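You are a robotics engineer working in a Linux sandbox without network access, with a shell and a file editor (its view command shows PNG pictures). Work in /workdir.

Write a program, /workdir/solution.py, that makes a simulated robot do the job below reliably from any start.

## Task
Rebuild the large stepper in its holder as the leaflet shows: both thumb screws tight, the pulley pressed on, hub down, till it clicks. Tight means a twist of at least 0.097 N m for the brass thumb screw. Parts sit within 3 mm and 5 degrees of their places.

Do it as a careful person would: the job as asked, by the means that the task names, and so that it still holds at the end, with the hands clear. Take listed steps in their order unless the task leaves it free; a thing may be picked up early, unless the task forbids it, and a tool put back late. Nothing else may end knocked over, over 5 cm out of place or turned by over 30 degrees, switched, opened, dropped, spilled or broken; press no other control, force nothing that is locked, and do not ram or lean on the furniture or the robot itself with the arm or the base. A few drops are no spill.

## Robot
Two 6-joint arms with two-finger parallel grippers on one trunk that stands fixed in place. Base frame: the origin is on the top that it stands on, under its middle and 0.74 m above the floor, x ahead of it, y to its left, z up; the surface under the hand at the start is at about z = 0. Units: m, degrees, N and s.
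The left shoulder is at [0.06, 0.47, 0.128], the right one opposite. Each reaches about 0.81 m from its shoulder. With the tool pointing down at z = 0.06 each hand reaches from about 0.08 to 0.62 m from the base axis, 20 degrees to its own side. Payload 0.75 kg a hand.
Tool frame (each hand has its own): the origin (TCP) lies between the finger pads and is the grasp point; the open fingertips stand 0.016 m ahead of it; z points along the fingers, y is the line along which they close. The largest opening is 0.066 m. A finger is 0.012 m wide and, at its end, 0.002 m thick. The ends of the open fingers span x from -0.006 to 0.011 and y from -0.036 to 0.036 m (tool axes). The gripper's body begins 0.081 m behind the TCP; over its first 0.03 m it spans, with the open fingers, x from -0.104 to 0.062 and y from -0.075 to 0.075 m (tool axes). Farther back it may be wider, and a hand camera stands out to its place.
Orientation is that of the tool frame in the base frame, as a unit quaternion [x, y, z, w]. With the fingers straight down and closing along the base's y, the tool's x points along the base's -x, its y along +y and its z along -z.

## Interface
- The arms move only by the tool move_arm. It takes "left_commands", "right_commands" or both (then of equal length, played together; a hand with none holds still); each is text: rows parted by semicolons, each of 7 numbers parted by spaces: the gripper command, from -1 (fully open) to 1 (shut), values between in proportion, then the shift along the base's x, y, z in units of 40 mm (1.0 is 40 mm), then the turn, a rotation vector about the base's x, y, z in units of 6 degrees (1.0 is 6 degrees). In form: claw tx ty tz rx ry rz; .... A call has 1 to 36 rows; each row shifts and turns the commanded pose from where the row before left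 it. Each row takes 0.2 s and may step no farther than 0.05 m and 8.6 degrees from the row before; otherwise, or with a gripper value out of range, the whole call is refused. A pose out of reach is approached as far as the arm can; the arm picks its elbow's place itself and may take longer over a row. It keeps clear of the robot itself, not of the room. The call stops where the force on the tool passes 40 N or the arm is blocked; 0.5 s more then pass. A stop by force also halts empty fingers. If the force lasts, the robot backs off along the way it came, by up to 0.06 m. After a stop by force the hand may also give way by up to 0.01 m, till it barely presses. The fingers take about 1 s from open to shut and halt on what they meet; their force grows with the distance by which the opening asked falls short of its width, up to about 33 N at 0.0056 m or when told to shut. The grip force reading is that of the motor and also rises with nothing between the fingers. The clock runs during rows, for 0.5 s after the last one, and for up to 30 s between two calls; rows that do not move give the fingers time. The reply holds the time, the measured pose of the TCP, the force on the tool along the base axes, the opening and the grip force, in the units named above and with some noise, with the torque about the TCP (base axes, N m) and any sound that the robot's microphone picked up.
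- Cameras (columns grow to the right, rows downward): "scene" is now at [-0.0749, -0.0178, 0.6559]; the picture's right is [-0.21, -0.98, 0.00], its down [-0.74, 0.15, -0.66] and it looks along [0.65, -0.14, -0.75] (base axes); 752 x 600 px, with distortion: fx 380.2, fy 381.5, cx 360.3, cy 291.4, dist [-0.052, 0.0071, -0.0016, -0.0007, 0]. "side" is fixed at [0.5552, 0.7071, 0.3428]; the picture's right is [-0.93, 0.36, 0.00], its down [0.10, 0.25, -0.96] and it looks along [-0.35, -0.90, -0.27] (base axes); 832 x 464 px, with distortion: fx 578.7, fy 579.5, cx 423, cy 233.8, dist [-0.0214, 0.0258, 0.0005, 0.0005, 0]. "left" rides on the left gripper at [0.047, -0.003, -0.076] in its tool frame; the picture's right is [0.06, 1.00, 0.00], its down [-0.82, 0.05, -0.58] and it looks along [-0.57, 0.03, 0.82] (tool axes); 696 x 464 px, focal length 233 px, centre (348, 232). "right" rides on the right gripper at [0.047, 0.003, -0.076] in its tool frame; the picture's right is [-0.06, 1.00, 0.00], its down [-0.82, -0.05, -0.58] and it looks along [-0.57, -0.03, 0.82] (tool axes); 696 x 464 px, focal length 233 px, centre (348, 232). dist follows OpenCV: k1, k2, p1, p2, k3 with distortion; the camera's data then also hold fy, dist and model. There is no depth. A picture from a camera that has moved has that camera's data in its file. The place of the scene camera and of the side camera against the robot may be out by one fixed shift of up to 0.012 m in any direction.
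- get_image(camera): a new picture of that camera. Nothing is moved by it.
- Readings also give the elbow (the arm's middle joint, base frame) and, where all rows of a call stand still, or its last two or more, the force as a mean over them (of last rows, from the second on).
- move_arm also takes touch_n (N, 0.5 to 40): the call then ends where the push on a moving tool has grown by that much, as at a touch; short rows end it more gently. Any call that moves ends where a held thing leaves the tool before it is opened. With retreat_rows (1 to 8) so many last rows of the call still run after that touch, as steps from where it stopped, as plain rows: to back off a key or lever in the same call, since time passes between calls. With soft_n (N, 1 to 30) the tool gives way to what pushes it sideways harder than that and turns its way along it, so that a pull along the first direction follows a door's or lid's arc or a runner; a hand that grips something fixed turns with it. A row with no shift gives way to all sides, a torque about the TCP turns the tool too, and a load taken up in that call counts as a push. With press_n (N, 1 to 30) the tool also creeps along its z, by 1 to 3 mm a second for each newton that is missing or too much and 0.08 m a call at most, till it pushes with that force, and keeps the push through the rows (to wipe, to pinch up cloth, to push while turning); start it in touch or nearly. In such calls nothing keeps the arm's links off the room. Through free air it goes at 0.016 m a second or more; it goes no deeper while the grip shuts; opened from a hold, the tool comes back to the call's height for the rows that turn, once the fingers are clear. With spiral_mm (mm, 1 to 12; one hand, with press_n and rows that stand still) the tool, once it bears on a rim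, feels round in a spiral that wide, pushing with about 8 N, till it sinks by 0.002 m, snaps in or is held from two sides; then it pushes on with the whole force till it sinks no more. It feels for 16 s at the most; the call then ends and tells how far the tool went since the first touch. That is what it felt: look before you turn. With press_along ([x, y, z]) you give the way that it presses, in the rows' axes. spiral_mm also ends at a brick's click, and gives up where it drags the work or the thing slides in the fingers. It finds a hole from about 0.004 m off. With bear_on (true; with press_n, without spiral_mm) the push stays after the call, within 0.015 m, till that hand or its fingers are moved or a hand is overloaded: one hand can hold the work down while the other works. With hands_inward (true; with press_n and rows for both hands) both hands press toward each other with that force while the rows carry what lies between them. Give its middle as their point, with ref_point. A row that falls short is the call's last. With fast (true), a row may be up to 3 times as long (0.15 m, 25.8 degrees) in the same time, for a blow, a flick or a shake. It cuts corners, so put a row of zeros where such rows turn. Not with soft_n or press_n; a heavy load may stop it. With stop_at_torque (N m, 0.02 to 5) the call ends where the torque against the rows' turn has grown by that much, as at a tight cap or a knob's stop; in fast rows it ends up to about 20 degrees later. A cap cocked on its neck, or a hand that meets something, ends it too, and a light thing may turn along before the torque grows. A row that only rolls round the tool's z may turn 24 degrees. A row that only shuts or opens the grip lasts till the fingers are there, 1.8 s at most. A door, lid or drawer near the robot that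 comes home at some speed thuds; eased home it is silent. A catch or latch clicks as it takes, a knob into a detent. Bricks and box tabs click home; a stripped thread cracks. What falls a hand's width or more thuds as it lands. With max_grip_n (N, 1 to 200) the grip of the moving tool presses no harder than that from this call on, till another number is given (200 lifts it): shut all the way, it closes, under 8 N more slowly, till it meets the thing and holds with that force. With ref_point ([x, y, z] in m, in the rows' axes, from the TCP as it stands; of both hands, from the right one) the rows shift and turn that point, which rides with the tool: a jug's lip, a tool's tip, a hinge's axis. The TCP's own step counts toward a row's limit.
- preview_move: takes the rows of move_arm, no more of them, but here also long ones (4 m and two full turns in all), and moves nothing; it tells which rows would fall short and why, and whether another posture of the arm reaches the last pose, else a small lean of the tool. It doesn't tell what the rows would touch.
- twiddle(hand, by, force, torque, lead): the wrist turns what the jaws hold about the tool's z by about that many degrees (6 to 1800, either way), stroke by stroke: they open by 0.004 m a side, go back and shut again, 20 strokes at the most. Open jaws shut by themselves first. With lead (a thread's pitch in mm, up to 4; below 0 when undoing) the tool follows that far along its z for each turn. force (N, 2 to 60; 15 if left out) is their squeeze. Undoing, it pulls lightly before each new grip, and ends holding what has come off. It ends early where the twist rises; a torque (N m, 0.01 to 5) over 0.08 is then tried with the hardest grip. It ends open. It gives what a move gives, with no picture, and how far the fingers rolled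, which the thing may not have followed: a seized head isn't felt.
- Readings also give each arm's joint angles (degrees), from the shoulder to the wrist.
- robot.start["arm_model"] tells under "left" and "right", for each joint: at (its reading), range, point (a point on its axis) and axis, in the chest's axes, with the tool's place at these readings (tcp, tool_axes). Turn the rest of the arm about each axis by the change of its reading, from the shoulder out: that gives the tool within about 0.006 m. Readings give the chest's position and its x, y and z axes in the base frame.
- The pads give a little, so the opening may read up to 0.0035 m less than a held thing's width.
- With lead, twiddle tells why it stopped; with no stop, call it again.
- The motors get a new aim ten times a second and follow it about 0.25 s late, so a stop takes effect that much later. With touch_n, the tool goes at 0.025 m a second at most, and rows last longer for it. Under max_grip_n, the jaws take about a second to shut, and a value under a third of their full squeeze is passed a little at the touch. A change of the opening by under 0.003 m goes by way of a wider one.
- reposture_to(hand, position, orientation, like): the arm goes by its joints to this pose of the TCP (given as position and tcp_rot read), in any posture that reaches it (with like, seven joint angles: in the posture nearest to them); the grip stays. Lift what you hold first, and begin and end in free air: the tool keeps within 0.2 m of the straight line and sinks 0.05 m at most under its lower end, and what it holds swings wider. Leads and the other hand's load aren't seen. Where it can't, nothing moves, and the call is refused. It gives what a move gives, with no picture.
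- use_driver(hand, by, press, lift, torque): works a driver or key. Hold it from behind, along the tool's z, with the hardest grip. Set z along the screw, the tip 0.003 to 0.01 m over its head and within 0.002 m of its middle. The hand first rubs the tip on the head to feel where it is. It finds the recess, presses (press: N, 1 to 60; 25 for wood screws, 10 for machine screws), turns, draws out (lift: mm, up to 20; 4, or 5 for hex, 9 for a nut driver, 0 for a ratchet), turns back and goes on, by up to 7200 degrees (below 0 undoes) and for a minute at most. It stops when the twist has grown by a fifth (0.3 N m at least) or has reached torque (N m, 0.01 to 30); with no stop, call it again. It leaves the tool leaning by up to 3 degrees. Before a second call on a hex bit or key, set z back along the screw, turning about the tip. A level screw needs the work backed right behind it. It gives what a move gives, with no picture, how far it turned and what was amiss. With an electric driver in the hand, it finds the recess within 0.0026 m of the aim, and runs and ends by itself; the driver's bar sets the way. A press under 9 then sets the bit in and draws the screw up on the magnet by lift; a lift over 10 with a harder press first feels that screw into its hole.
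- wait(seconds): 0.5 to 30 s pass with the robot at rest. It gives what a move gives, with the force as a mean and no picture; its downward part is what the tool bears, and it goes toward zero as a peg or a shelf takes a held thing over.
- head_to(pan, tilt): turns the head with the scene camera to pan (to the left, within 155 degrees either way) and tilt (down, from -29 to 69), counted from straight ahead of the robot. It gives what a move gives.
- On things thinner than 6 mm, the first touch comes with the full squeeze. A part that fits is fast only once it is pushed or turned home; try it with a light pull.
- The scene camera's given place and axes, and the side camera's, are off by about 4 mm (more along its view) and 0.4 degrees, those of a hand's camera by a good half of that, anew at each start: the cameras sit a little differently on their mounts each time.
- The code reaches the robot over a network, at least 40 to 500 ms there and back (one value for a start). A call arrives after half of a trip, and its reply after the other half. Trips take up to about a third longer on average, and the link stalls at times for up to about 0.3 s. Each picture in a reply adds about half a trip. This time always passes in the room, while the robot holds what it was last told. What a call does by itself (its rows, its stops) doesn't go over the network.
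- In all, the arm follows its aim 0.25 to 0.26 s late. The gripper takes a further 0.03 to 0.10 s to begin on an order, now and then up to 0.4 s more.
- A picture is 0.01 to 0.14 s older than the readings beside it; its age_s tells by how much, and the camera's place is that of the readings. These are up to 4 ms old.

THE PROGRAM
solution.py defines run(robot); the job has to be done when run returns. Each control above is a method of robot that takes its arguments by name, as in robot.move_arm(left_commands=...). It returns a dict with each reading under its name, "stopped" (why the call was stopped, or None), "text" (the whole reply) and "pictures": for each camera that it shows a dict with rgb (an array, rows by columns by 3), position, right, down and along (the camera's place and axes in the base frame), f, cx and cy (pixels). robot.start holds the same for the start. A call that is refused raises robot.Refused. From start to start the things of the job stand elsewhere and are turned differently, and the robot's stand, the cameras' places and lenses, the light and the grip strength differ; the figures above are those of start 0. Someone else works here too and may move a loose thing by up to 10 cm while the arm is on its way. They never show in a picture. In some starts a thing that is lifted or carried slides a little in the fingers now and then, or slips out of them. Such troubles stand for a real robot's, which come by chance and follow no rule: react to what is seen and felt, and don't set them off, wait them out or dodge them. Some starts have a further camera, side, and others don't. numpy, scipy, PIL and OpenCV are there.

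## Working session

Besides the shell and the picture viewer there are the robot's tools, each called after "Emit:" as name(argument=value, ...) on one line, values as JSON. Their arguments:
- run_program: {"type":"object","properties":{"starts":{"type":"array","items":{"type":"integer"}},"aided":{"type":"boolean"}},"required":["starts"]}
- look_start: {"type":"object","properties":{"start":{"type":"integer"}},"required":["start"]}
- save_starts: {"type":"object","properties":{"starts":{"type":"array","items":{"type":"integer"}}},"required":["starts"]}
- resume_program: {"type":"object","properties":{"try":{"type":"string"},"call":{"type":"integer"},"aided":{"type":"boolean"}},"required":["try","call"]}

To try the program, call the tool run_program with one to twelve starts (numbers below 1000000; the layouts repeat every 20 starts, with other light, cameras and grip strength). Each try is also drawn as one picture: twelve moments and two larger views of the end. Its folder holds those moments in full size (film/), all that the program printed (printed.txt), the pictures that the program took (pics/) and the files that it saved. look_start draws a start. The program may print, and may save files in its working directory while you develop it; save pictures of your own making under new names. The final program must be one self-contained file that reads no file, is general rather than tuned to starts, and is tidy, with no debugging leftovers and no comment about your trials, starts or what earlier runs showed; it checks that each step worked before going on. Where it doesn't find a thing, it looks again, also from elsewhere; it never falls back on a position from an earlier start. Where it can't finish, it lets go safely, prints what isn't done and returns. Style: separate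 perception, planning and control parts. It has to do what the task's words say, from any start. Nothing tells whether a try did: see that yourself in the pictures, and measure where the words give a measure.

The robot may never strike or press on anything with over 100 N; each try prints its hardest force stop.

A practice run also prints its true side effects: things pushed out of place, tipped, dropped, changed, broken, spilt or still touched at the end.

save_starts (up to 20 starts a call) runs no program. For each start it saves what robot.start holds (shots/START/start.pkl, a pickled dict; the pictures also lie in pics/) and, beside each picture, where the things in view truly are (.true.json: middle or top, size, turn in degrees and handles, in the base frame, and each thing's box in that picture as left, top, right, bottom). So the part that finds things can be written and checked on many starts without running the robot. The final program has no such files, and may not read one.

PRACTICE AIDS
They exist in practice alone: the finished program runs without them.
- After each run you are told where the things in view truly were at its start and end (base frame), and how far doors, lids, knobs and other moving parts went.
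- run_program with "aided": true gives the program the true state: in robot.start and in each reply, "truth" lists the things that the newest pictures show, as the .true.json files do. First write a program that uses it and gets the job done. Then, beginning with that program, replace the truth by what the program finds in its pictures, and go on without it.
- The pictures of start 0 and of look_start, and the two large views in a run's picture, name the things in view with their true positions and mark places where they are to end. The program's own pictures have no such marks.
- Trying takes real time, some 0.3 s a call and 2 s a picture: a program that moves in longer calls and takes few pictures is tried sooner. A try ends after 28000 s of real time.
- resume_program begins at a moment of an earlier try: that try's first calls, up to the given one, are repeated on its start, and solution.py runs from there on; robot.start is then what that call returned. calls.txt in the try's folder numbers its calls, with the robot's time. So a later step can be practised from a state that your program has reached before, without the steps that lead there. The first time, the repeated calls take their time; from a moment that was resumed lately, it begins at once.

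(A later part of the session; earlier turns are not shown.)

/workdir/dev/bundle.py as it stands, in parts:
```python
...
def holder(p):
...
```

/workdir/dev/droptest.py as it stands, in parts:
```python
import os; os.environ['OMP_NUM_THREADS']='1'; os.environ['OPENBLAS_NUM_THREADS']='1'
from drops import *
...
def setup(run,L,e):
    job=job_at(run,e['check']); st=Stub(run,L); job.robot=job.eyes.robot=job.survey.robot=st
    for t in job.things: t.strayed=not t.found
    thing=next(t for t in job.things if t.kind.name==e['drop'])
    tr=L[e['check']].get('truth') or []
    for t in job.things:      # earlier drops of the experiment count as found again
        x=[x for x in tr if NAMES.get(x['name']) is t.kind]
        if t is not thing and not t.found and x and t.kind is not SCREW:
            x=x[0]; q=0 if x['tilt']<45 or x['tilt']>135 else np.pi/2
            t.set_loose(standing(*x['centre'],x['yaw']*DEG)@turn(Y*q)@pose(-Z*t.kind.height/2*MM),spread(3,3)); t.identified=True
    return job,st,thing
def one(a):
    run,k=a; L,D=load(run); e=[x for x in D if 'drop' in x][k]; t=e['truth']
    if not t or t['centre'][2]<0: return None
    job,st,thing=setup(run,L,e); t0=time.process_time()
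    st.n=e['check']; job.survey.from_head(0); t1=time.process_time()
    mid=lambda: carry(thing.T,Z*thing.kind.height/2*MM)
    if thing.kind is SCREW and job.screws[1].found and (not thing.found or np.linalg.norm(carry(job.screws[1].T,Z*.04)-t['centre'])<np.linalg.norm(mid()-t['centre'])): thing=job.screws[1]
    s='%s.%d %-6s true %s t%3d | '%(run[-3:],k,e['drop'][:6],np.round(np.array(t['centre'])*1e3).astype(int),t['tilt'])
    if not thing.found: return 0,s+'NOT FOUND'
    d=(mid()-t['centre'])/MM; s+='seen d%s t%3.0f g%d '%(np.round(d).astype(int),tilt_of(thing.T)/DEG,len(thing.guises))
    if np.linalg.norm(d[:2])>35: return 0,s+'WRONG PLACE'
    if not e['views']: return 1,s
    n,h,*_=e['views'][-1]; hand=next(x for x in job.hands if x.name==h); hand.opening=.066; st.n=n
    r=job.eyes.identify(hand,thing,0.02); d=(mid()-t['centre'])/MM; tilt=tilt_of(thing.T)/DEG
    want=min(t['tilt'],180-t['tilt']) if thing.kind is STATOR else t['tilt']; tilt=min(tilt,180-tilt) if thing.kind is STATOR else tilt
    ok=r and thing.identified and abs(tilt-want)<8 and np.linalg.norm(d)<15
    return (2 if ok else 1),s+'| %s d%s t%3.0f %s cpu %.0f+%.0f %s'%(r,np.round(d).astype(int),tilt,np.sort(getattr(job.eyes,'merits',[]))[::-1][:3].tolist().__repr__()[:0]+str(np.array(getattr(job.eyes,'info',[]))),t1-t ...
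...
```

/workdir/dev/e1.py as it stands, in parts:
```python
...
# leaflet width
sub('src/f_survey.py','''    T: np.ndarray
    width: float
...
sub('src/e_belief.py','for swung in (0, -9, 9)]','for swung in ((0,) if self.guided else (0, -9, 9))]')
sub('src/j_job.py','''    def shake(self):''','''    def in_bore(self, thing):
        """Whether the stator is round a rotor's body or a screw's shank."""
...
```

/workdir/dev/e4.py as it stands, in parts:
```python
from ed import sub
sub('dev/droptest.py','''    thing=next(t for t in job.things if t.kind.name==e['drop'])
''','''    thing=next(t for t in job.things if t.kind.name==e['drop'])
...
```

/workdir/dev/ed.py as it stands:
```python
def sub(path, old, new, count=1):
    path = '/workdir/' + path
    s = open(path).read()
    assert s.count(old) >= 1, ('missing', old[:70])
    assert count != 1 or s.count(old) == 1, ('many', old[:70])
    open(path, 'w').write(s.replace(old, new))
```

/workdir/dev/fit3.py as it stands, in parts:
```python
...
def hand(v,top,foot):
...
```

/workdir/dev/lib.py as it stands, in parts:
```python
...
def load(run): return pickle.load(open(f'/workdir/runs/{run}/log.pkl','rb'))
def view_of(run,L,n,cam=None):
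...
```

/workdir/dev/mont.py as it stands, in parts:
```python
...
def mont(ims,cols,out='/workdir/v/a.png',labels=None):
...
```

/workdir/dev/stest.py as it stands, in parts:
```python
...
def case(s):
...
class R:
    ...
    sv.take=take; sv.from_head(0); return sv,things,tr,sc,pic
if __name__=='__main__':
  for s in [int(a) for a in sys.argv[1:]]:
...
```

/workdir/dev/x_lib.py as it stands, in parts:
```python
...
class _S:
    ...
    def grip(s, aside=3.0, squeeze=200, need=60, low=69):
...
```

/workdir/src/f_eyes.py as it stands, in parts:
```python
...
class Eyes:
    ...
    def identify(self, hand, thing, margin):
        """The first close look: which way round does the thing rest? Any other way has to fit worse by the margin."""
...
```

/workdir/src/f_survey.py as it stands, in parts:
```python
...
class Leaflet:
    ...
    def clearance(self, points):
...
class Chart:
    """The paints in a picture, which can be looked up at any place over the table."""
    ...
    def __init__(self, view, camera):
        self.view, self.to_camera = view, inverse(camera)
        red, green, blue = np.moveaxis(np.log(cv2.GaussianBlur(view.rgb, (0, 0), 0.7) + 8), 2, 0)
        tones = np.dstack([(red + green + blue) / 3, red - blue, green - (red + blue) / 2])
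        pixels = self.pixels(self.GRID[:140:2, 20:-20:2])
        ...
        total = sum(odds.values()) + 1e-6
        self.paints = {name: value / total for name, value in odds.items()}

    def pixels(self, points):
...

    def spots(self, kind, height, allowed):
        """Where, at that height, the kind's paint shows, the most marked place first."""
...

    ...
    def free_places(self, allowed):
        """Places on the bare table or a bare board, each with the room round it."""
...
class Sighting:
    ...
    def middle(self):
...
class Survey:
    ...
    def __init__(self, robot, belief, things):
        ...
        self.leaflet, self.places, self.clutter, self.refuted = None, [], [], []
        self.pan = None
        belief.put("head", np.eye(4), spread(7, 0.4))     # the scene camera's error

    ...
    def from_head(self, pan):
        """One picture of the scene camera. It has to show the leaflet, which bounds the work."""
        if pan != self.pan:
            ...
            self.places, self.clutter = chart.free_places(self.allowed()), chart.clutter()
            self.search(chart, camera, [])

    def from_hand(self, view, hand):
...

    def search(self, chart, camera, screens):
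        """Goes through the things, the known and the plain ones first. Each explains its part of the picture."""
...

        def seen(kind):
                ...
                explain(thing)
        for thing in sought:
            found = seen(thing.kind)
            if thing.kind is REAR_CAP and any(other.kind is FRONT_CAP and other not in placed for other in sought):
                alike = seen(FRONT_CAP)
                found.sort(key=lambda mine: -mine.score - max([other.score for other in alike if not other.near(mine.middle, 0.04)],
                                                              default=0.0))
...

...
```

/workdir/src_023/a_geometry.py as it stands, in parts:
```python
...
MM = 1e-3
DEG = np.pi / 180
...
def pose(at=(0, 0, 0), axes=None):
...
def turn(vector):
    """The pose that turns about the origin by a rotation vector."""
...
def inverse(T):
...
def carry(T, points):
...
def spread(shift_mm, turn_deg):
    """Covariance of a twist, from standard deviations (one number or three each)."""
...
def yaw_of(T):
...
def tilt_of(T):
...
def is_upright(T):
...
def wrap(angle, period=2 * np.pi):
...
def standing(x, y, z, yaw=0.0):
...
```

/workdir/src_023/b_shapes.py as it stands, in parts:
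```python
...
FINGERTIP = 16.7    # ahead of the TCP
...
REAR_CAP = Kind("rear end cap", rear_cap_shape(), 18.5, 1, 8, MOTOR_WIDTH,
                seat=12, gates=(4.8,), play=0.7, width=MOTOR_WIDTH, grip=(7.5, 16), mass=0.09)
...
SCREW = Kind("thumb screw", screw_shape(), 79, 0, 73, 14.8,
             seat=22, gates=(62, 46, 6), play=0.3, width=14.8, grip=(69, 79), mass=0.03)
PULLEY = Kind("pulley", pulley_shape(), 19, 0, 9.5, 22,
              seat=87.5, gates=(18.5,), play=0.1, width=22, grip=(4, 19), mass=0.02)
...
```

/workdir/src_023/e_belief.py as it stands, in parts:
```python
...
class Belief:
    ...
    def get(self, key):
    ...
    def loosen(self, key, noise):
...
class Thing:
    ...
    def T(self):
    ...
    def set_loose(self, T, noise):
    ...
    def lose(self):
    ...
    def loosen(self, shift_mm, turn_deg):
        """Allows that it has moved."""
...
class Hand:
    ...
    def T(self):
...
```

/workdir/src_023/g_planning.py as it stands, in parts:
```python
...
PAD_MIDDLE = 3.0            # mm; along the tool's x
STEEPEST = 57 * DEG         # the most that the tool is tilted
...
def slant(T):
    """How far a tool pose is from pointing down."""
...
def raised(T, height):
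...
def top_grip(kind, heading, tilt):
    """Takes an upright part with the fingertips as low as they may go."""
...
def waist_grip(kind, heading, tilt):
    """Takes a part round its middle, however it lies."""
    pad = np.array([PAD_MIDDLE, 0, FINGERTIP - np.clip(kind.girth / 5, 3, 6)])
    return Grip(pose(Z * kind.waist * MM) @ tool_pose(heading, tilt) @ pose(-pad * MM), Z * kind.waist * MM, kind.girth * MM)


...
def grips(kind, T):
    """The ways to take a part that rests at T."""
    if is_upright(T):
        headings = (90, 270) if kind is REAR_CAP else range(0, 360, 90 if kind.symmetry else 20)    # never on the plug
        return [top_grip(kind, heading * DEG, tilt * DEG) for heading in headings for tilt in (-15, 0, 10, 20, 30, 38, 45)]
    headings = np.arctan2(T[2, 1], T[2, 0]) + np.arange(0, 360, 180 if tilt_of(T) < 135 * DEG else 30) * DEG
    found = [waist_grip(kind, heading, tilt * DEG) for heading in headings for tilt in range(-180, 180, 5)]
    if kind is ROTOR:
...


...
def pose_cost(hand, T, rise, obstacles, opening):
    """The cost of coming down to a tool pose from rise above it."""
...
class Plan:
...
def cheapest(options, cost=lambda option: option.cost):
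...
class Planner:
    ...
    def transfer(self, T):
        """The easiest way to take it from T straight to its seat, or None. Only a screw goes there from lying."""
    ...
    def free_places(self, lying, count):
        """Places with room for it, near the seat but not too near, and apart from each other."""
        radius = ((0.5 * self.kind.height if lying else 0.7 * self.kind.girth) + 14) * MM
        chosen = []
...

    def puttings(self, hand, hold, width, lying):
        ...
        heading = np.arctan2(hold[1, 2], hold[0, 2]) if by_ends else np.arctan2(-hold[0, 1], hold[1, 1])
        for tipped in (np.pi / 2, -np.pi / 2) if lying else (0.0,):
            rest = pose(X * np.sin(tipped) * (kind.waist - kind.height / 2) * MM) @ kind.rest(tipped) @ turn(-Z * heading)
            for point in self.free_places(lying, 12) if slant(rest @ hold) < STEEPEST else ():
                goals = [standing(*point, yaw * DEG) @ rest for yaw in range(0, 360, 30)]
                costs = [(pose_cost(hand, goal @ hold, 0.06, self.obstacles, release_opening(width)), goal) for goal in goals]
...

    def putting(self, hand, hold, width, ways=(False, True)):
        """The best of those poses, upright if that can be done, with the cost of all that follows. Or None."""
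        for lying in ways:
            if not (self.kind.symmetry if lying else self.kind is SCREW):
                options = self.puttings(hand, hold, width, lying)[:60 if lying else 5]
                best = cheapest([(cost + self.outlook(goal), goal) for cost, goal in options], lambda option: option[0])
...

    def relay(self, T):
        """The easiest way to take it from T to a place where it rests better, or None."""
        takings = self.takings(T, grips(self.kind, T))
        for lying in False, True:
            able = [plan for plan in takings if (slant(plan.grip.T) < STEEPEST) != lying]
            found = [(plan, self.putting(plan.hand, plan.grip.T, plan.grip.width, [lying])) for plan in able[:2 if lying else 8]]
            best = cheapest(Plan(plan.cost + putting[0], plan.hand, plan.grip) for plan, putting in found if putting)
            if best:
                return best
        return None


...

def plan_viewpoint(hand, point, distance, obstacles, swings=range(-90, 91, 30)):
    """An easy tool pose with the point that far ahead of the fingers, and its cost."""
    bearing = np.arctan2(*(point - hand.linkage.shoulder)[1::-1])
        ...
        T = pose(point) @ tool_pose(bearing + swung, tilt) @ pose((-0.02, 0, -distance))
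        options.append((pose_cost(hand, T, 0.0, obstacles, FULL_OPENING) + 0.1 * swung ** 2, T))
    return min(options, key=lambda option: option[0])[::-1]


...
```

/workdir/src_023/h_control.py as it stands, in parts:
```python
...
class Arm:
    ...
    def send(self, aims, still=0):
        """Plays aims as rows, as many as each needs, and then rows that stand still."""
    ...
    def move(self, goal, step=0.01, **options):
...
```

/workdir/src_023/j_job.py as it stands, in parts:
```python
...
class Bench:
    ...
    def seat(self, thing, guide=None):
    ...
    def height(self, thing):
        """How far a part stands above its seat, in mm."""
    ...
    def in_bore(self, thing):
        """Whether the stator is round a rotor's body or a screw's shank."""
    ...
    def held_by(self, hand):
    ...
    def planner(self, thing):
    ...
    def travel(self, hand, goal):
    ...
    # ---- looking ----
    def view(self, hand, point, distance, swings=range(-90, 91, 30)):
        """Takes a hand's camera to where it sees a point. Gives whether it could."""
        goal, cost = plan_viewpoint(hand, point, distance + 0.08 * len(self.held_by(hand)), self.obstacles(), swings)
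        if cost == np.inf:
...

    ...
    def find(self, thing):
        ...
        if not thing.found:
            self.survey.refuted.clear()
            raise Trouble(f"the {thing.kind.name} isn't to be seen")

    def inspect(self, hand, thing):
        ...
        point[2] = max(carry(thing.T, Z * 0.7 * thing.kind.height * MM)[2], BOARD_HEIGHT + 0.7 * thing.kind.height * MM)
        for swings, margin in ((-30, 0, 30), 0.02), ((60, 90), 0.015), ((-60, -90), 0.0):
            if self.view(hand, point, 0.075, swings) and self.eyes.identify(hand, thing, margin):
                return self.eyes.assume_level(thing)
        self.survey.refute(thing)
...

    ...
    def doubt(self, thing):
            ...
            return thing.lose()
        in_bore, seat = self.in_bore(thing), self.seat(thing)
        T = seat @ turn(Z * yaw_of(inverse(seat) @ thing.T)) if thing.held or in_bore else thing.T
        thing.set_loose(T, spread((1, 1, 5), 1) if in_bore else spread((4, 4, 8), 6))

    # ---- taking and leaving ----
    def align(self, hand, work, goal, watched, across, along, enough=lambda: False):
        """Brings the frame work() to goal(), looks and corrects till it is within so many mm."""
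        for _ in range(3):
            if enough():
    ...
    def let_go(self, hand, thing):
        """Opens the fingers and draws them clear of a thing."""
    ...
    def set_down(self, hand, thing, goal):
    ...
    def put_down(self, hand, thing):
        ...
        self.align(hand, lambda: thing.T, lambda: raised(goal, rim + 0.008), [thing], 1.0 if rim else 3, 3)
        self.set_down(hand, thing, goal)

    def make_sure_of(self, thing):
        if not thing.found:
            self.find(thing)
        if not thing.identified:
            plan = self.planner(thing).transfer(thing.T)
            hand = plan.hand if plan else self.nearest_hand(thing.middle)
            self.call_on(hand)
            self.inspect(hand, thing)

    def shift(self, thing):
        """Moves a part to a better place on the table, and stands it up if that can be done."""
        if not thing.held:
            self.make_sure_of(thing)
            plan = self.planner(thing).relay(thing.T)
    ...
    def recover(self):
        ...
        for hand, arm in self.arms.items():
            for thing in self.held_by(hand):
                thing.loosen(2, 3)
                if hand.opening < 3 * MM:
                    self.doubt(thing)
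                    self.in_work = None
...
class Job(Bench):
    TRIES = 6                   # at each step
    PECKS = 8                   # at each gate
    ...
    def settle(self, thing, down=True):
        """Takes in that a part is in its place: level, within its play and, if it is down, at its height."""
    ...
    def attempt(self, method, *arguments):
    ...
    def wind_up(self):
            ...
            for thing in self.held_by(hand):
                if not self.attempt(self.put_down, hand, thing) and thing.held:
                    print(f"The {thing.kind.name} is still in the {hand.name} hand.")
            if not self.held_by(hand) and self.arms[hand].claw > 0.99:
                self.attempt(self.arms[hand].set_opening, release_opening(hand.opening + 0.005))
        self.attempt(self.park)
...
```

```bash
cd /workdir/dev && cat > e3.py <<'E'
from ed import sub
sub('src/f_survey.py','''        self.paints = {name: value / total for name, value in odds.items()}
''','''        self.tones, self.paints = tones, {name: value / total for name, value in odds.items()}
''')
sub('src/f_survey.py','''    def spots(self, kind''','''    def fade_unchanged(self, earlier):
        """Fades all paints where an earlier chart of the same view looks the same."""
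        near = np.ones((3, 3))
        change = np.maximum(self.tones - cv2.dilate(earlier.tones, near), cv2.erode(earlier.tones, near) - self.tones).max(axis=2)
        changed = cv2.dilate(np.clip(change / 0.1 - 0.6, 0, 1), np.ones((5, 5)))
        for paint in self.paints.values():
            paint *= 0.35 + 0.65 * changed

    def spots(self, kind''')
sub('src/f_survey.py','''        self.pan = None
''','''        self.pan, self.first_charts = None, {}
''')
sub('src/f_survey.py','''            self.search(chart, camera, [])
''','''            self.search(chart, camera, [], self.first_charts.get(pan))
            self.first_charts.setdefault(pan, chart)
''')
sub('src/f_survey.py','def search(self, chart, camera, screens):','def search(self, chart, camera, screens, earlier=None):')
sub('src/f_survey.py','''        for thing in sought:
            found = seen(thing.kind)
''','''        for thing in sought:
            if earlier and thing.strayed and not thing.found:
                earlier = chart.fade_unchanged(earlier)
            found = seen(thing.kind)
''')
sub('dev/droptest.py','''    return job,st,thing''','''    n=next(n for n,x in enumerate(L) if n and 'scene' in x['pictures']); v=view_of(run,L,n); job.survey.first_charts={0:Chart(v,v.place)}
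    return job,st,thing''')
sub('dev/droptest.py',"if np.linalg.norm(d[:2])>35: return","if min(np.linalg.norm((carry(thing.T@g,Z*thing.kind.height/2*MM)-t['centre'])[:2]) for g in [np.eye(4)]+[g for _,g in thing.guises])>.035: return")
E
python e3.py && time python droptest.py && cat > chg.py <<'E'
from droptest import *
ims=[]
for name in sys.argv[1:]:
    run='023_start'+name[:3]; L,D=load(run); e=[x for x in D if 'drop' in x][int(name[4:])]
    job,st,thing=setup(run,L,e); v=view_of(run,L,e['check']); c=Chart(v,v.place); c.paints={'a':np.ones(v.rgb.shape[:2],np.float32)}; c.fade_unchanged(job.survey.first_charts[0])
    ims.append((v.rgb[...,::-1]*c.paints['a'][...,None]).astype(np.uint8)[100:500,60:700])
mont(ims,2)
E
python chg.py 441.1 442.1 449.0 454.4
```

```text
441.1 front  true [ 315 -188   37] t 90 | seen d[-1  2 -4] t 90 g0 | False d[-1  2 -4] t 90 [] cpu 3+0 unsure
441.3 pulley true [523 133   9] t  0 | seen d[-13   5   5] t  0 g1 | False d[-13   5   5] t  0 [] cpu 1+0 unsure
442.3 pulley true [179 192   9] t  0 | seen d[-4  3  5] t  0 g0 | False d[-4  3  5] t  0 [] cpu 1+0 unsure
446.3 pulley true [ 390 -108    9] t180 | seen d[1 1 5] t  0 g2 | False d[1 1 5] t  0 [] cpu 1+0 unsure
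448.3 pulley true [ 364 -119   18] t  0 | seen d[-4 -3 -4] t  0 g0 | False d[-4 -3 -4] t  0 [] cpu 1+0 unsure
449.2 pulley true [474 213  11] t 90 | seen d[-3  3  3] t  0 g3 | False d[-3  3  3] t  0 [] cpu 2+1 unsure
454.3 pulley true [305 -34  13] t 26 | seen d[-2  4  1] t  0 g2 | False d[-2  4  1] t  0 [] cpu 1+1 unsure
456.3 pulley true [249 156  13] t 27 | seen d[-1 -1  1] t  0 g2 | False d[-1 -1  1] t  0 [] cpu 1+0 unsure
446.4 rotor  true [420 -38  55] t  0 | NOT FOUND
448.4 rotor  true [393  41  75] t  0 | seen d[ 31   2 -28] t  0 g3 | False d[ 31   2 -28] t  0 [] cpu 2+1 unsure
454.4 rotor  true [244  -5  15] t101 | seen d[35  6  5] t 91 g3 | False d[35  6  5] t 91 [] cpu 2+1 unsure
441.2 stator true [ 221 -259   28] t 90 | seen d[-6  4  5] t 90 g0 | False d[-6  4  5] t 90 [] cpu 2+0 unsure
448.2 stator true [ 75 159  28] t 90 | NOT FOUND
453.2 stator true [293 129  34] t 91 | seen d[ 5 -5 -1] t 90 g0 | False d[ 5 -5 -1] t 90 [] cpu 2+0 unsure
457.2 stator true [310 -79  37] t 90 | seen d[ 3 -1 -4] t 90 g0 | False d[ 3 -1 -4] t 90 [] cpu 2+1 unsure
444.3 thumb  true [359  34  19] t 90 | seen d[-41  25  25] t  0 g2 WRONG PLACE
448.5 thumb  true [416  35  61] t 22 | seen d[  8  12 -17] t  0 g2 | False d[  8  12 -17] t  0 [] cpu 1+1 unsure
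Counter({2: 38, 1: 14, 0: 3})
real	1m31.866s
user	2m56.408s
sys	0m2.601s
```

View /workdir/v/a.png

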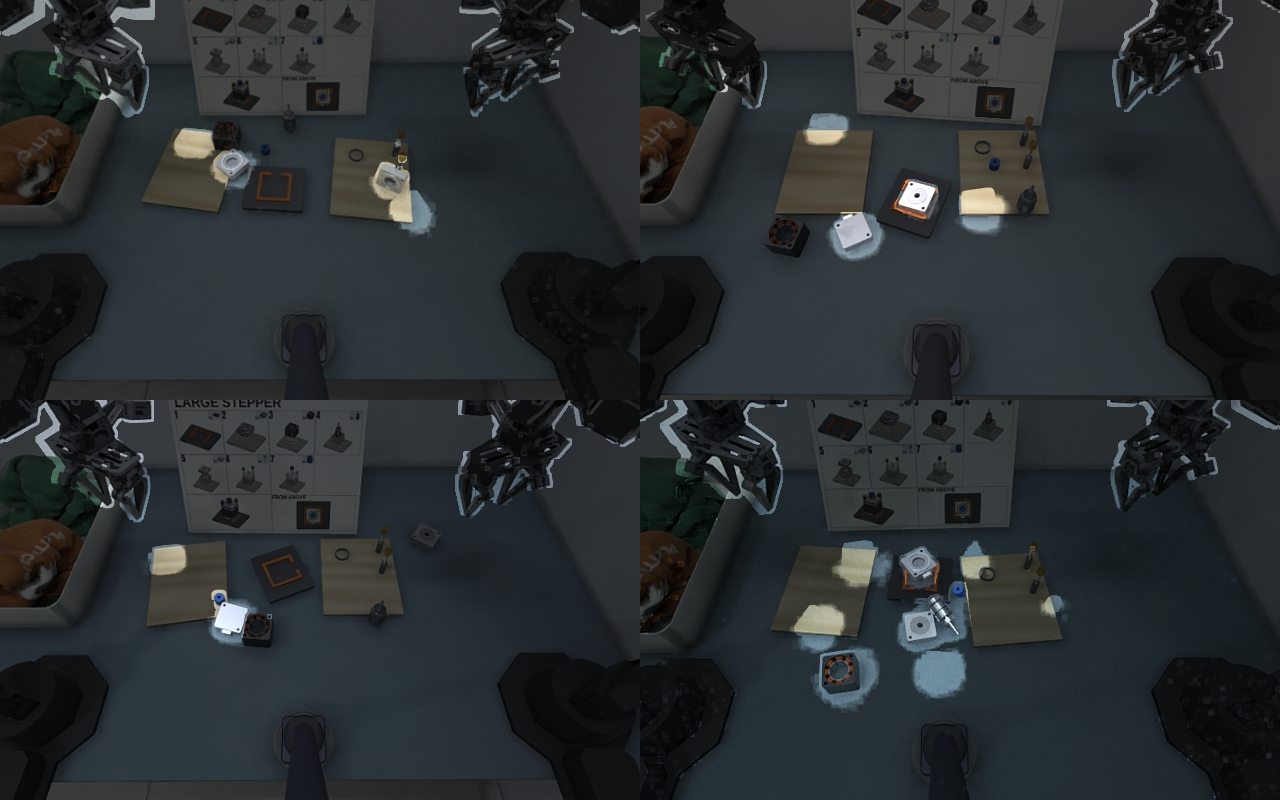

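```bash
cd /workdir/dev && cat plantest.py; cat > e3.py <<'E'
from ed import sub
sub('src/f_survey.py','''                earlier = chart.fade_unchanged(earlier)
''','''                chart.fade_unchanged(earlier)
                earlier = None
''')
# --- planner
sub('src/g_planning.py','''    pad = np.array([PAD_MIDDLE, 0, FINGERTIP - np.clip(kind.girth / 5, 3, 6)])''','''    pad = np.array([PAD_MIDDLE, 0, FINGERTIP - np.clip(min(kind.girth, kind.height) / 5, 3, 6)])''')
sub('src/g_planning.py','''    if is_upright(T):
        headings = (90, 270) if kind is REAR_CAP else range(0, 360, 90 if kind.symmetry else 20)    # never on the plug
        return [top_grip(kind, heading * DEG, tilt * DEG) for heading in headings for tilt in (-15, 0, 10, 20, 30, 38, 45)]
    headings = np.arctan2(T[2, 1], T[2, 0]) + np.arange(0, 360, 180 if tilt_of(T) < 135 * DEG else 30) * DEG
''','''    headings = np.array((90, 270) if kind is REAR_CAP else range(0, 360, 90 if kind.symmetry else 20)) * DEG    # never on the plug
    if is_upright(T):
        return [top_grip(kind, heading, tilt * DEG) for heading in headings for tilt in (-15, 0, 10, 20, 30, 38, 45)]
    if not kind.symmetry and tilt_of(T) < 135 * DEG:
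        headings = np.arctan2(T[2, 1], T[2, 0]) + np.array([0, np.pi])
''')
sub('src/g_planning.py','''        radius = ((0.5 * self.kind.height if lying else 0.7 * self.kind.girth) + 14) * MM''','''        radius = (np.hypot(self.kind.girth, self.kind.height if lying else self.kind.girth) / 2 + 13) * MM''')
sub('src/g_planning.py','''        for tipped in (np.pi / 2, -np.pi / 2) if lying else (0.0,):
            rest = pose(X * np.sin(tipped) * (kind.waist - kind.height / 2) * MM) @ kind.rest(tipped) @ turn(-Z * heading)
            for point in self.free_places(lying, 12) if slant(rest @ hold) < STEEPEST else ():
''','''        heading -= wrap(heading, np.pi / 2) * bool(kind.symmetry)
        for tipped in (np.pi / 2, -np.pi / 2) if lying else (0.0,):
            rest = pose(X * np.sin(tipped) * (kind.waist - kind.height / 2) * MM) @ kind.rest(tipped) @ turn(-Z * heading)
            on_plug = kind is REAR_CAP and rest[2, 1] > 0.5
            for point in self.free_places(lying, 12) if slant(rest @ hold) < STEEPEST and not on_plug else ():
''')
sub('src/g_planning.py','''            if not (self.kind.symmetry if lying else self.kind is SCREW):
''','''            if lying or self.kind is not SCREW:
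''')
sub('src/g_planning.py','''        """The easiest way to take it from T to a place where it rests better, or None."""
        takings = self.takings(T, grips(self.kind, T))
        for lying in False, True:
            able = [plan for plan in takings if (slant(plan.grip.T) < STEEPEST) != lying]
            found = [(plan, self.putting(plan.hand, plan.grip.T, plan.grip.width, [lying])) for plan in able[:2 if lying else 8]]
            best = cheapest(Plan(plan.cost + putting[0], plan.hand, plan.grip) for plan, putting in found if putting)
            if best:
                return best
        return None
''','''        """The easiest way to take it from T to a place where it rests better, or None. A move tips it by a quarter turn."""
        takings = self.takings(T, grips(self.kind, T))
        for lying in (False,) if is_upright(T) else (False, True):
            ending = lambda plan: abs(slant(plan.grip.T) - lying * np.pi / 2)
            able = sorted((plan for plan in takings if ending(plan) < STEEPEST), key=lambda plan: plan.cost + ending(plan) ** 2)
            tried = ((plan, self.putting(plan.hand, plan.grip.T, plan.grip.width, [lying])) for plan in able[:30])
            found = (Plan(plan.cost + putting[0], plan.hand, plan.grip) for plan, putting in tried if putting)
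            best = cheapest(itertools.islice(found, 3 if lying else 8))
            if best:
                return best
        return None
''')
sub('src/g_planning.py','''def plan_viewpoint(hand, point, distance, obstacles, swings=range(-90, 91, 30)):
    """An easy tool pose with the point that far ahead of the fingers, and its cost."""''','''def plan_viewpoint(hand, point, distance, obstacles, swings, oblique):
    """An easy tool pose with the point that far ahead of the fingers, and its cost. oblique: it should show the sides."""''')
sub('src/g_planning.py','''+ 0.1 * swung ** 2, T))''','''+ 0.1 * swung ** 2
                        + oblique * (tilt / (12 * DEG) - 3) ** 2, T))''')
# --- job
sub('src/j_job.py','''    def view(self, hand, point, distance, swings=range(-90, 91, 30)):''','''    def view(self, hand, point, distance, swings=range(-90, 91, 30), oblique=False):''')
sub('src/j_job.py','''self.obstacles(), swings)''','''self.obstacles(), swings, oblique)''')
sub('src/j_job.py','''            self.survey.refuted.clear()
''','''            self.survey.refuted.clear()
            thing.strayed = True
''')
sub('src/j_job.py','''        for swings, margin in ((-30, 0, 30), 0.02), ((60, 90), 0.015), ((-60, -90), 0.0):
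            if self.view(hand, point, 0.075, swings) and self.eyes.identify(hand, thing, margin):
''','''        for swings, oblique, margin in (((-30, 0, 30), thing.kind is PULLEY, 0.02), ((30, 60, 90), True, 0.015),
                                        ((-30, -60, -90), True, 0.01), (range(-90, 91, 30), False, 0.0)):
            if self.view(hand, point, 0.075, swings, oblique) and self.eyes.identify(hand, thing, margin):
''')
sub('src/j_job.py','''        in_bore, seat = self.in_bore(thing), self.seat(thing)
        T = seat @ turn(Z * yaw_of(inverse(seat) @ thing.T)) if thing.held or in_bore else thing.T
        thing.set_loose(T, spread((1, 1, 5), 1) if in_bore else spread((4, 4, 8), 6))
''','''        in_bore, seat = self.in_bore(thing), self.seat(thing)
        if not (thing.held or in_bore):
            return thing.set_loose(thing.T, spread((4, 4, 8), 6))
        stops = [gate for gate in thing.kind.gates if 8 < gate < self.height(thing) + 3] + [0]
        thing.set_loose(seat @ pose(Z * stops[0] * MM) @ turn(Z * yaw_of(inverse(seat) @ thing.T)),
                        spread((1, 1, 5), 1) if in_bore else spread((4, 4, 8), 6))
        thing.guises = [(thing.shape, pose(Z * (stop - stops[0]) * MM)) for stop in stops[1:]]
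''')
sub('src/j_job.py','''        self.set_down(hand, thing, goal)

''','''        self.set_down(hand, thing, goal)
        thing.identified, thing.guises = False, []

    def abandon(self, hand, thing):
        """Lowers a held part, as it hangs, onto a free place and lets go."""
        corners, obstacles = carry(thing.T, np.vstack(thing.shape.skin)), self.obstacles()
        foot = np.r_[thing.middle[:2], corners[:, 2].min()]
        goal = min((pose(point - foot) @ hand.T for point, _ in self.survey.places if obstacles.clearance(point[None], 0.06) > 0.05),
                   key=lambda T: pose_cost(hand, T, 0.03, obstacles, hand.opening), default=pose(-Z * foot[2]) @ hand.T)
        self.travel(hand, raised(goal, 0.02))
        self.arms[hand].move(goal, 0.003, free=False)
        thing.lose()
        self.let_go(hand, thing)

''')
sub('src/j_job.py','''            for thing in self.held_by(hand):
                thing.loosen(2, 3)
''','''            for thing in self.held_by(hand):
                arm.send([], still=6)
                thing.loosen(2, 3)
''')
sub('src/j_job.py','''                if not self.attempt(self.put_down, hand, thing) and thing.held:
                    print(f"The {thing.kind.name} is still in the {hand.name} hand.")
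            if not self.held_by(hand) and self.arms[hand].claw > 0.99:
''','''                for way in self.put_down, self.abandon:
                    if thing.held:
                        self.attempt(way, hand, thing)
                if thing.held:
                    thing.lose()
            if self.arms[hand].claw > 0.99:
''')
sub('src/j_job.py','TRIES = 6                   # at each step','TRIES = 10                  # at each step')
E
python e3.py
```

```text
from stest import *
for s in [int(a) for a in sys.argv[1:]]:
    st,pic,tr=case(s); r=R(pic); r.start=st
    if s>=200:
        for c in ('left','right'): st['pictures'][c]['rgb']=cv2.imread(f'/workdir/runs/015_start{s}/im000_{c}.png')[...,::-1]
    job=Job(r); job.survey.from_head(0); out=[]; t0=time.time()
    if s<200: job.survey.clutter=[]
    for th in job.things: th.identified=True
    def show(p,T): return '%s %3.0f/%3.0f %.1f'%(p.hand.name[0],slant(T@p.grip.T)/DEG*-np.sign((T@p.grip.T)[2,0]+1e-9),slant(p.grip.T)/DEG,p.cost)
    for th in job.things[1:]:
        if not th.found: continue
        if th.kind is PULLEY: tw=[plan_twist(job.hands,x,job.obstacles(but=x)) for x in job.screws if x.found]
        o=th.kind.name[:4]+'*'*bool(job.over_motor(th))
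        for k in range(4):
            P=job.planner(th); p=P.transfer(th.T)
            if p: o+=' '+show(p,th.T); break
            p=P.relay(th.T)
            if not p: o+=' NONE!!'; break
            c,g=P.putting(p.hand,p.grip.T,p.grip.width); o+=' RELAY %s ->%s t%.0f (%.0f)'%(show(p,th.T),g[:3,3].round(2).tolist(),tilt_of(g)/DEG,slant(g@p.grip.T)/DEG); th.set_loose(g,spread(1,1))
        out.append(o); th.set_loose(job.seat(th),spread(1,1)); th.identified=True; job.settle(th)
    print('%2d'%s,' | '.join(out),[(t[1].name[0],int(t[3]/DEG+.5)) if t else None for t in tw],len(job.survey.places),len(job.survey.clutter),'%.1fs'%(time.time()-t0),flush=True)
```

```bash
cd /workdir/dev && cat > resttest.py <<'E'
import os; os.environ['OMP_NUM_THREADS']='1'; os.environ['OPENBLAS_NUM_THREADS']='1'
from stest import *
from multiprocessing import Pool
def one(s):
    st,pic,tr=case(s); r=R(pic); r.start=st; rng=np.random.default_rng(s)
    for c in ('left','right'): st['pictures'][c]['rgb']=cv2.imread(f'/workdir/runs/015_start{s}/im000_{c}.png')[...,::-1]
    job=Job(r); job.survey.from_head(0); out=[]
    for th in job.things: th.identified=True
    def show(p,T): return '%s %3.0f c%.1f'%(p.hand.name[0],slant(T@p.grip.T)/DEG*-np.sign((T@p.grip.T)[2,0]+1e-9),p.cost)
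    for th in job.things[1:]:
        if not th.found: continue
        for tipped in ((np.pi,np.pi/2) if th.kind.symmetry or th.kind is PULLEY else (np.pi/2,)):
            t0=time.time(); ob=job.obstacles(but=th)
            pts=[p for p,room in job.survey.places if room>.035 and ob.clearance(p[None],.1)>.045 and np.linalg.norm(p-job.holder.T[:3,3])<.22]
            p=pts[rng.integers(len(pts))]; spin=np.pi/2 if th.kind is REAR_CAP and tipped<2 else 0
            T=standing(*p,rng.uniform(0,6.28))@th.kind.rest(tipped)@turn(Z*spin)
            if th.kind is REAR_CAP and T[2,1]>.5: T=T@turn(Z*np.pi)
            th.set_loose(T,spread(1,1)); th.identified=True
            o='%d %s t%.0f %s'%(s,th.kind.name[:5],tipped/DEG,p[:2].round(2).tolist())
            for k in range(4):
                P=job.planner(th); p=P.transfer(th.T)
                if p: o+=' SET '+show(p,th.T); break
                p=P.relay(th.T)
                if not p: o+=' NONE!!'; break
                c,g=P.putting(p.hand,p.grip.T,p.grip.width); o+=' | %s ->%s t%.0f (%.0f)'%(show(p,th.T),g[:2,3].round(2).tolist(),tilt_of(g)/DEG,slant(g@p.grip.T)/DEG*-np.sign((g@p.grip.T)[2,0]+1e-9)); th.set_loose(g,spread(1,1)); th.identified=True
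            else: o+=' LOOP!!'
            out.append(o+' %.0fs'%(time.time()-t0))
        th.set_loose(job.seat(th),spread(1,1)); th.identified=True; job.settle(th)
    return out
if __name__=='__main__':
    for o in sorted(sum(Pool(2).map(one,[int(a) for a in sys.argv[1:]],1),[]),key=lambda o:o[4:14]): print(o)
E
time python resttest.py 200 202 203 204 207 210
```

```text
200 front t180 [0.35, -0.1] | r -35 c10.8 ->[0.2, -0.17] t90 (55) | r  55 c2.9 ->[0.2, 0.04] t0 (-35) SET l  20 c0.6 5s
202 front t180 [0.2, -0.06] | r -35 c10.8 ->[0.14, -0.17] t90 (55) | r -40 c2.5 ->[0.17, -0.14] t0 (50) SET r  10 c0.5 4s
203 front t180 [0.31, -0.14] | l  45 c10.4 ->[0.32, 0.19] t90 (-45) | l -40 c2.0 ->[0.31, 0.22] t0 (50) SET l  10 c0.3 4s
204 front t180 [0.17, 0.04] | l  45 c11.6 ->[0.38, 0.18] t90 (-45) | l  55 c2.3 ->[0.17, 0.19] t0 (-35) SET l  10 c0.3 4s
207 front t180 [0.42, -0.14] | r -35 c10.2 ->[0.25, -0.06] t90 (55) | l -40 c2.4 ->[0.38, 0.22] t0 (50) SET l  20 c0.6 5s
210 front t180 [0.2, -0.1] | r -35 c11.0 ->[0.2, -0.24] t90 (55) | r  55 c2.3 ->[0.31, -0.14] t0 (-35) SET r  10 c0.3 4s
200 front t90 [0.35, 0.15] | l  -0 c8.5 ->[0.21, -0.03] t90 (-0) | r  -0 c8.5 ->[0.2, -0.11] t90 (-0) | l -40 c2.6 ->[0.2, 0.04] t0 (50) SET l  20 c0.6 17s
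202 front t90 [0.38, 0.19] | l -35 c3.2 ->[0.38, 0.22] t0 (55) SET l  -0 c0.2 1s
203 front t90 [0.35, 0.22] | l -40 c2.0 ->[0.31, 0.22] t0 (50) SET l  10 c0.3 1s
204 front t90 [0.38, -0.14] | r -40 c2.4 ->[0.17, -0.03] t0 (50) SET l  10 c0.3 2s
207 front t90 [0.28, -0.03] | l -40 c2.3 ->[0.38, 0.22] t0 (50) SET l  20 c0.6 2s
210 front t90 [0.31, -0.1] | r  -0 c8.6 ->[0.32, -0.18] t90 (-0) | r  55 c2.2 ->[0.31, -0.14] t0 (-35) SET r  10 c0.4 8s
200 pulle t180 [0.24, 0.01] NONE!! 2s
202 pulle t180 [0.17, 0.19] | l  50 c11.3 ->[0.42, 0.2] t90 (-40) | l  55 c2.2 ->[0.35, 0.19] t0 (-35) SET l  -0 c0.2 10s
203 pulle t180 [0.31, 0.22] | l  50 c10.8 ->[0.32, 0.19] t90 (-40) | l -35 c2.4 ->[0.31, 0.19] t0 (55) SET l  10 c0.2 8s
204 pulle t180 [0.17, 0.08] | l  50 c11.2 ->[0.32, 0.19] t90 (-40) | l -35 c2.4 ->[0.31, 0.19] t0 (55) SET l  10 c0.2 8s
207 pulle t180 [0.35, 0.19] | l  50 c10.8 ->[0.38, 0.18] t90 (-40) | l -35 c2.6 ->[0.38, 0.19] t0 (55) SET l  20 c0.4 9s
210 pulle t180 [0.35, -0.14] | r  50 c11.0 ->[0.29, -0.1] t90 (-40) | r -35 c2.5 ->[0.35, -0.1] t0 (55) SET r  10 c0.2 9s
200 pulle t90 [0.38, -0.1] | r  10 c8.7 ->[0.2, -0.03] t90 (10) | l -35 c3.3 ->[0.38, 0.15] t0 (55) SET l  20 c0.6 6s
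202 pulle t90 [0.17, 0.12] | l -35 c2.9 ->[0.42, 0.19] t0 (55) SET l  -0 c0.2 5s
203 pulle t90 [0.17, 0.01] | r  -0 c8.7 ->[0.32, -0.1] t90 (-0) | l -35 c2.5 ->[0.31, 0.19] t0 (55) SET l  10 c0.2 9s
204 pulle t90 [0.42, -0.14] | r -35 c3.5 ->[0.35, -0.17] t0 (55) SET r  30 c1.0 2s
207 pulle t90 [0.24, 0.04] | l  50 c3.1 ->[0.38, 0.19] t0 (-40) SET l  20 c0.4 2s
210 pulle t90 [0.28, -0.1] | r -35 c3.9 ->[0.35, -0.1] t0 (55) SET r  10 c0.2 3s
200 rear  t180 [0.24, 0.12] | l -35 c11.8 ->[0.2, 0.18] t90 (55) | l -40 c3.3 ->[0.24, 0.12] t0 (50) SET l  10 c1.1 2s
202 rear  t180 [0.13, 0.08] | l -35 c12.8 ->[0.38, 0.18] t90 (55) | l -40 c2.6 ->[0.38, 0.22] t0 (50) SET l  -0 c0.9 2s
203 rear  t180 [0.24, -0.03] | l  45 c11.4 ->[0.18, 0.22] t90 (-45) | l -40 c2.7 ->[0.31, 0.22] t0 (50) SET l  -0 c0.9 3s
204 rear  t180 [0.42, -0.14] | r -35 c13.3 ->[0.2, -0.17] t90 (55) | r  55 c3.4 ->[0.2, -0.1] t0 (-35) SET l  20 c1.1 2s
207 rear  t180 [0.28, -0.03] NONE!! 0s
210 rear  t180 [0.13, 0.12] | l -35 c10.7 ->[0.38, 0.22] t90 (55) | l  50 c4.9 ->[0.31, 0.22] t0 (-40) SET l  -0 c0.8 2s
200 rear  t90 [0.35, 0.15] | l -40 c4.8 ->[0.24, 0.12] t0 (50) SET l  10 c1.1 0s
202 rear  t90 [0.17, -0.1] | r   5 c8.6 ->[0.18, -0.17] t90 (5) | r -40 c3.5 ->[0.28, -0.28] t0 (50) SET r  10 c1.1 4s
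203 rear  t90 [0.35, 0.22] | l -40 c2.6 ->[0.31, 0.22] t0 (50) SET l  -0 c0.9 1s
204 rear  t90 [0.35, -0.17] | r  25 c9.9 ->[0.13, 0.12] t90 (25) | l -40 c3.3 ->[0.17, 0.12] t0 (50) SET l  -0 c0.9 4s
207 rear  t90 [0.31, 0.01] | r -40 c3.5 ->[0.17, -0.03] t0 (50) SET l  10 c1.1 1s
210 rear  t90 [0.31, -0.17] | r -35 c4.3 ->[0.31, 0.22] t0 (55) SET l  -0 c0.9 1s
200 rotor t90 [0.35, -0.1] | r  45 c2.5 ->[0.31, -0.14] t0 (-45) SET r  30 c0.6 4s
202 rotor t90 [0.13, 0.19] | r  50 c2.5 ->[0.42, 0.08] t0 (-40) SET l  10 c0.1 3s
203 rotor t90 [0.35, 0.26] | l  -0 c8.6 ->[0.28, 0.04] t90 (-0) | l -35 c1.9 ->[0.31, 0.19] t0 (55) SET l  10 c0.1 8s
204 rotor t90 [0.2, 0.12] | l  -0 c8.7 ->[0.13, 0.17] t90 (-0) | l -35 c1.9 ->[0.31, 0.19] t0 (55) SET l  10 c0.1 7s
207 rotor t90 [0.35, -0.14] | r -35 c2.0 ->[0.24, -0.06] t0 (55) SET l  20 c0.3 4s
210 rotor t90 [0.13, -0.1] | r  -0 c8.6 ->[0.3, -0.35] t90 (-0) | r -35 c1.9 ->[0.31, -0.17] t0 (55) SET r  10 c0.1 9s
200 stato t180 [0.35, 0.15] | l  55 c10.3 ->[0.26, 0.13] t90 (-35) | l  55 c2.1 ->[0.2, 0.19] t0 (-35) SET l  20 c0.3 6s
202 stato t180 [0.13, 0.15] | l  50 c10.2 ->[0.4, 0.27] t90 (-40) | l -35 c1.8 ->[0.38, 0.22] t0 (55) SET l  -0 c0.0 5s
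203 stato t180 [0.24, 0.08] | l  45 c10.5 ->[0.33, 0.23] t90 (-45) | l -40 c1.7 ->[0.24, 0.04] t0 (50) SET l  -0 c0.0 4s
204 stato t180 [0.38, 0.19] | l -35 c10.2 ->[0.19, 0.12] t90 (55) | l  55 c3.1 ->[0.17, 0.19] t0 (-35) SET l  -0 c0.1 5s
207 stato t180 [0.42, -0.14] | l  45 c10.7 ->[0.39, 0.24] t90 (-45) | l  55 c2.0 ->[0.17, 0.19] t0 (-35) SET l  20 c0.3 4s
210 stato t180 [0.31, 0.22] | l -35 c10.2 ->[0.4, 0.23] t90 (55) | l -40 c1.7 ->[0.31, 0.22] t0 (50) SET l  -0 c0.0 4s
200 stato t90 [0.31, -0.14] | r -35 c3.0 ->[0.2, -0.03] t0 (55) SET l  20 c0.3 1s
202 stato t90 [0.42, 0.01] | l -35 c2.4 ->[0.38, 0.22] t0 (55) SET l  -0 c0.0 1s
203 stato t90 [0.2, 0.04] | r -40 c2.0 ->[0.17, 0.01] t0 (50) SET l  -0 c0.1 1s
204 stato t90 [0.2, 0.04] | l -35 c2.4 ->[0.17, 0.04] t0 (55) SET l  -0 c0.1 1s
207 stato t90 [0.35, 0.19] | l -35 c2.2 ->[0.38, 0.22] t0 (55) SET l  20 c0.3 1s
210 stato t90 [0.38, 0.12] | l -35 c2.4 ->[0.31, 0.22] t0 (55) SET l  -0 c0.0 1s
200 thumb t90 [0.31, -0.14] SET l  36 c2.2 0s
200 thumb t90 [0.35, 0.15] | l   4 c1.9 ->[0.26, 0.15] t86 (4) SET l  46 c1.8 6s
202 thumb t90 [0.38, 0.19] SET l -36 c1.9 0s
202 thumb t90 [0.2, 0.19] | l   6 c1.8 ->[0.42, 0.0] t86 (6) SET l  36 c1.7 5s
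203 thumb t90 [0.38, -0.14] SET r -31 c5.0 0s
203 thumb t90 [0.24, -0.03] SET r  36 c2.1 0s
204 thumb t90 [0.38, 0.22] SET l  51 c2.0 0s
204 thumb t90 [0.38, 0.22] SET l  46 c2.0 0s
207 thumb t90 [0.46, -0.14] SET r  31 c4.3 0s
207 thumb t90 [0.35, -0.03] SET l  46 c1.9 0s
210 thumb t90 [0.42, 0.01] | l  14 c2.0 ->[0.28, 0.2] t86 (14) SET l  46 c1.7 4s
210 thumb t90 [0.13, -0.06] SET r  36 c2.3 0s
real	2m18.838s
user	4m16.776s
sys	0m0.431s
```

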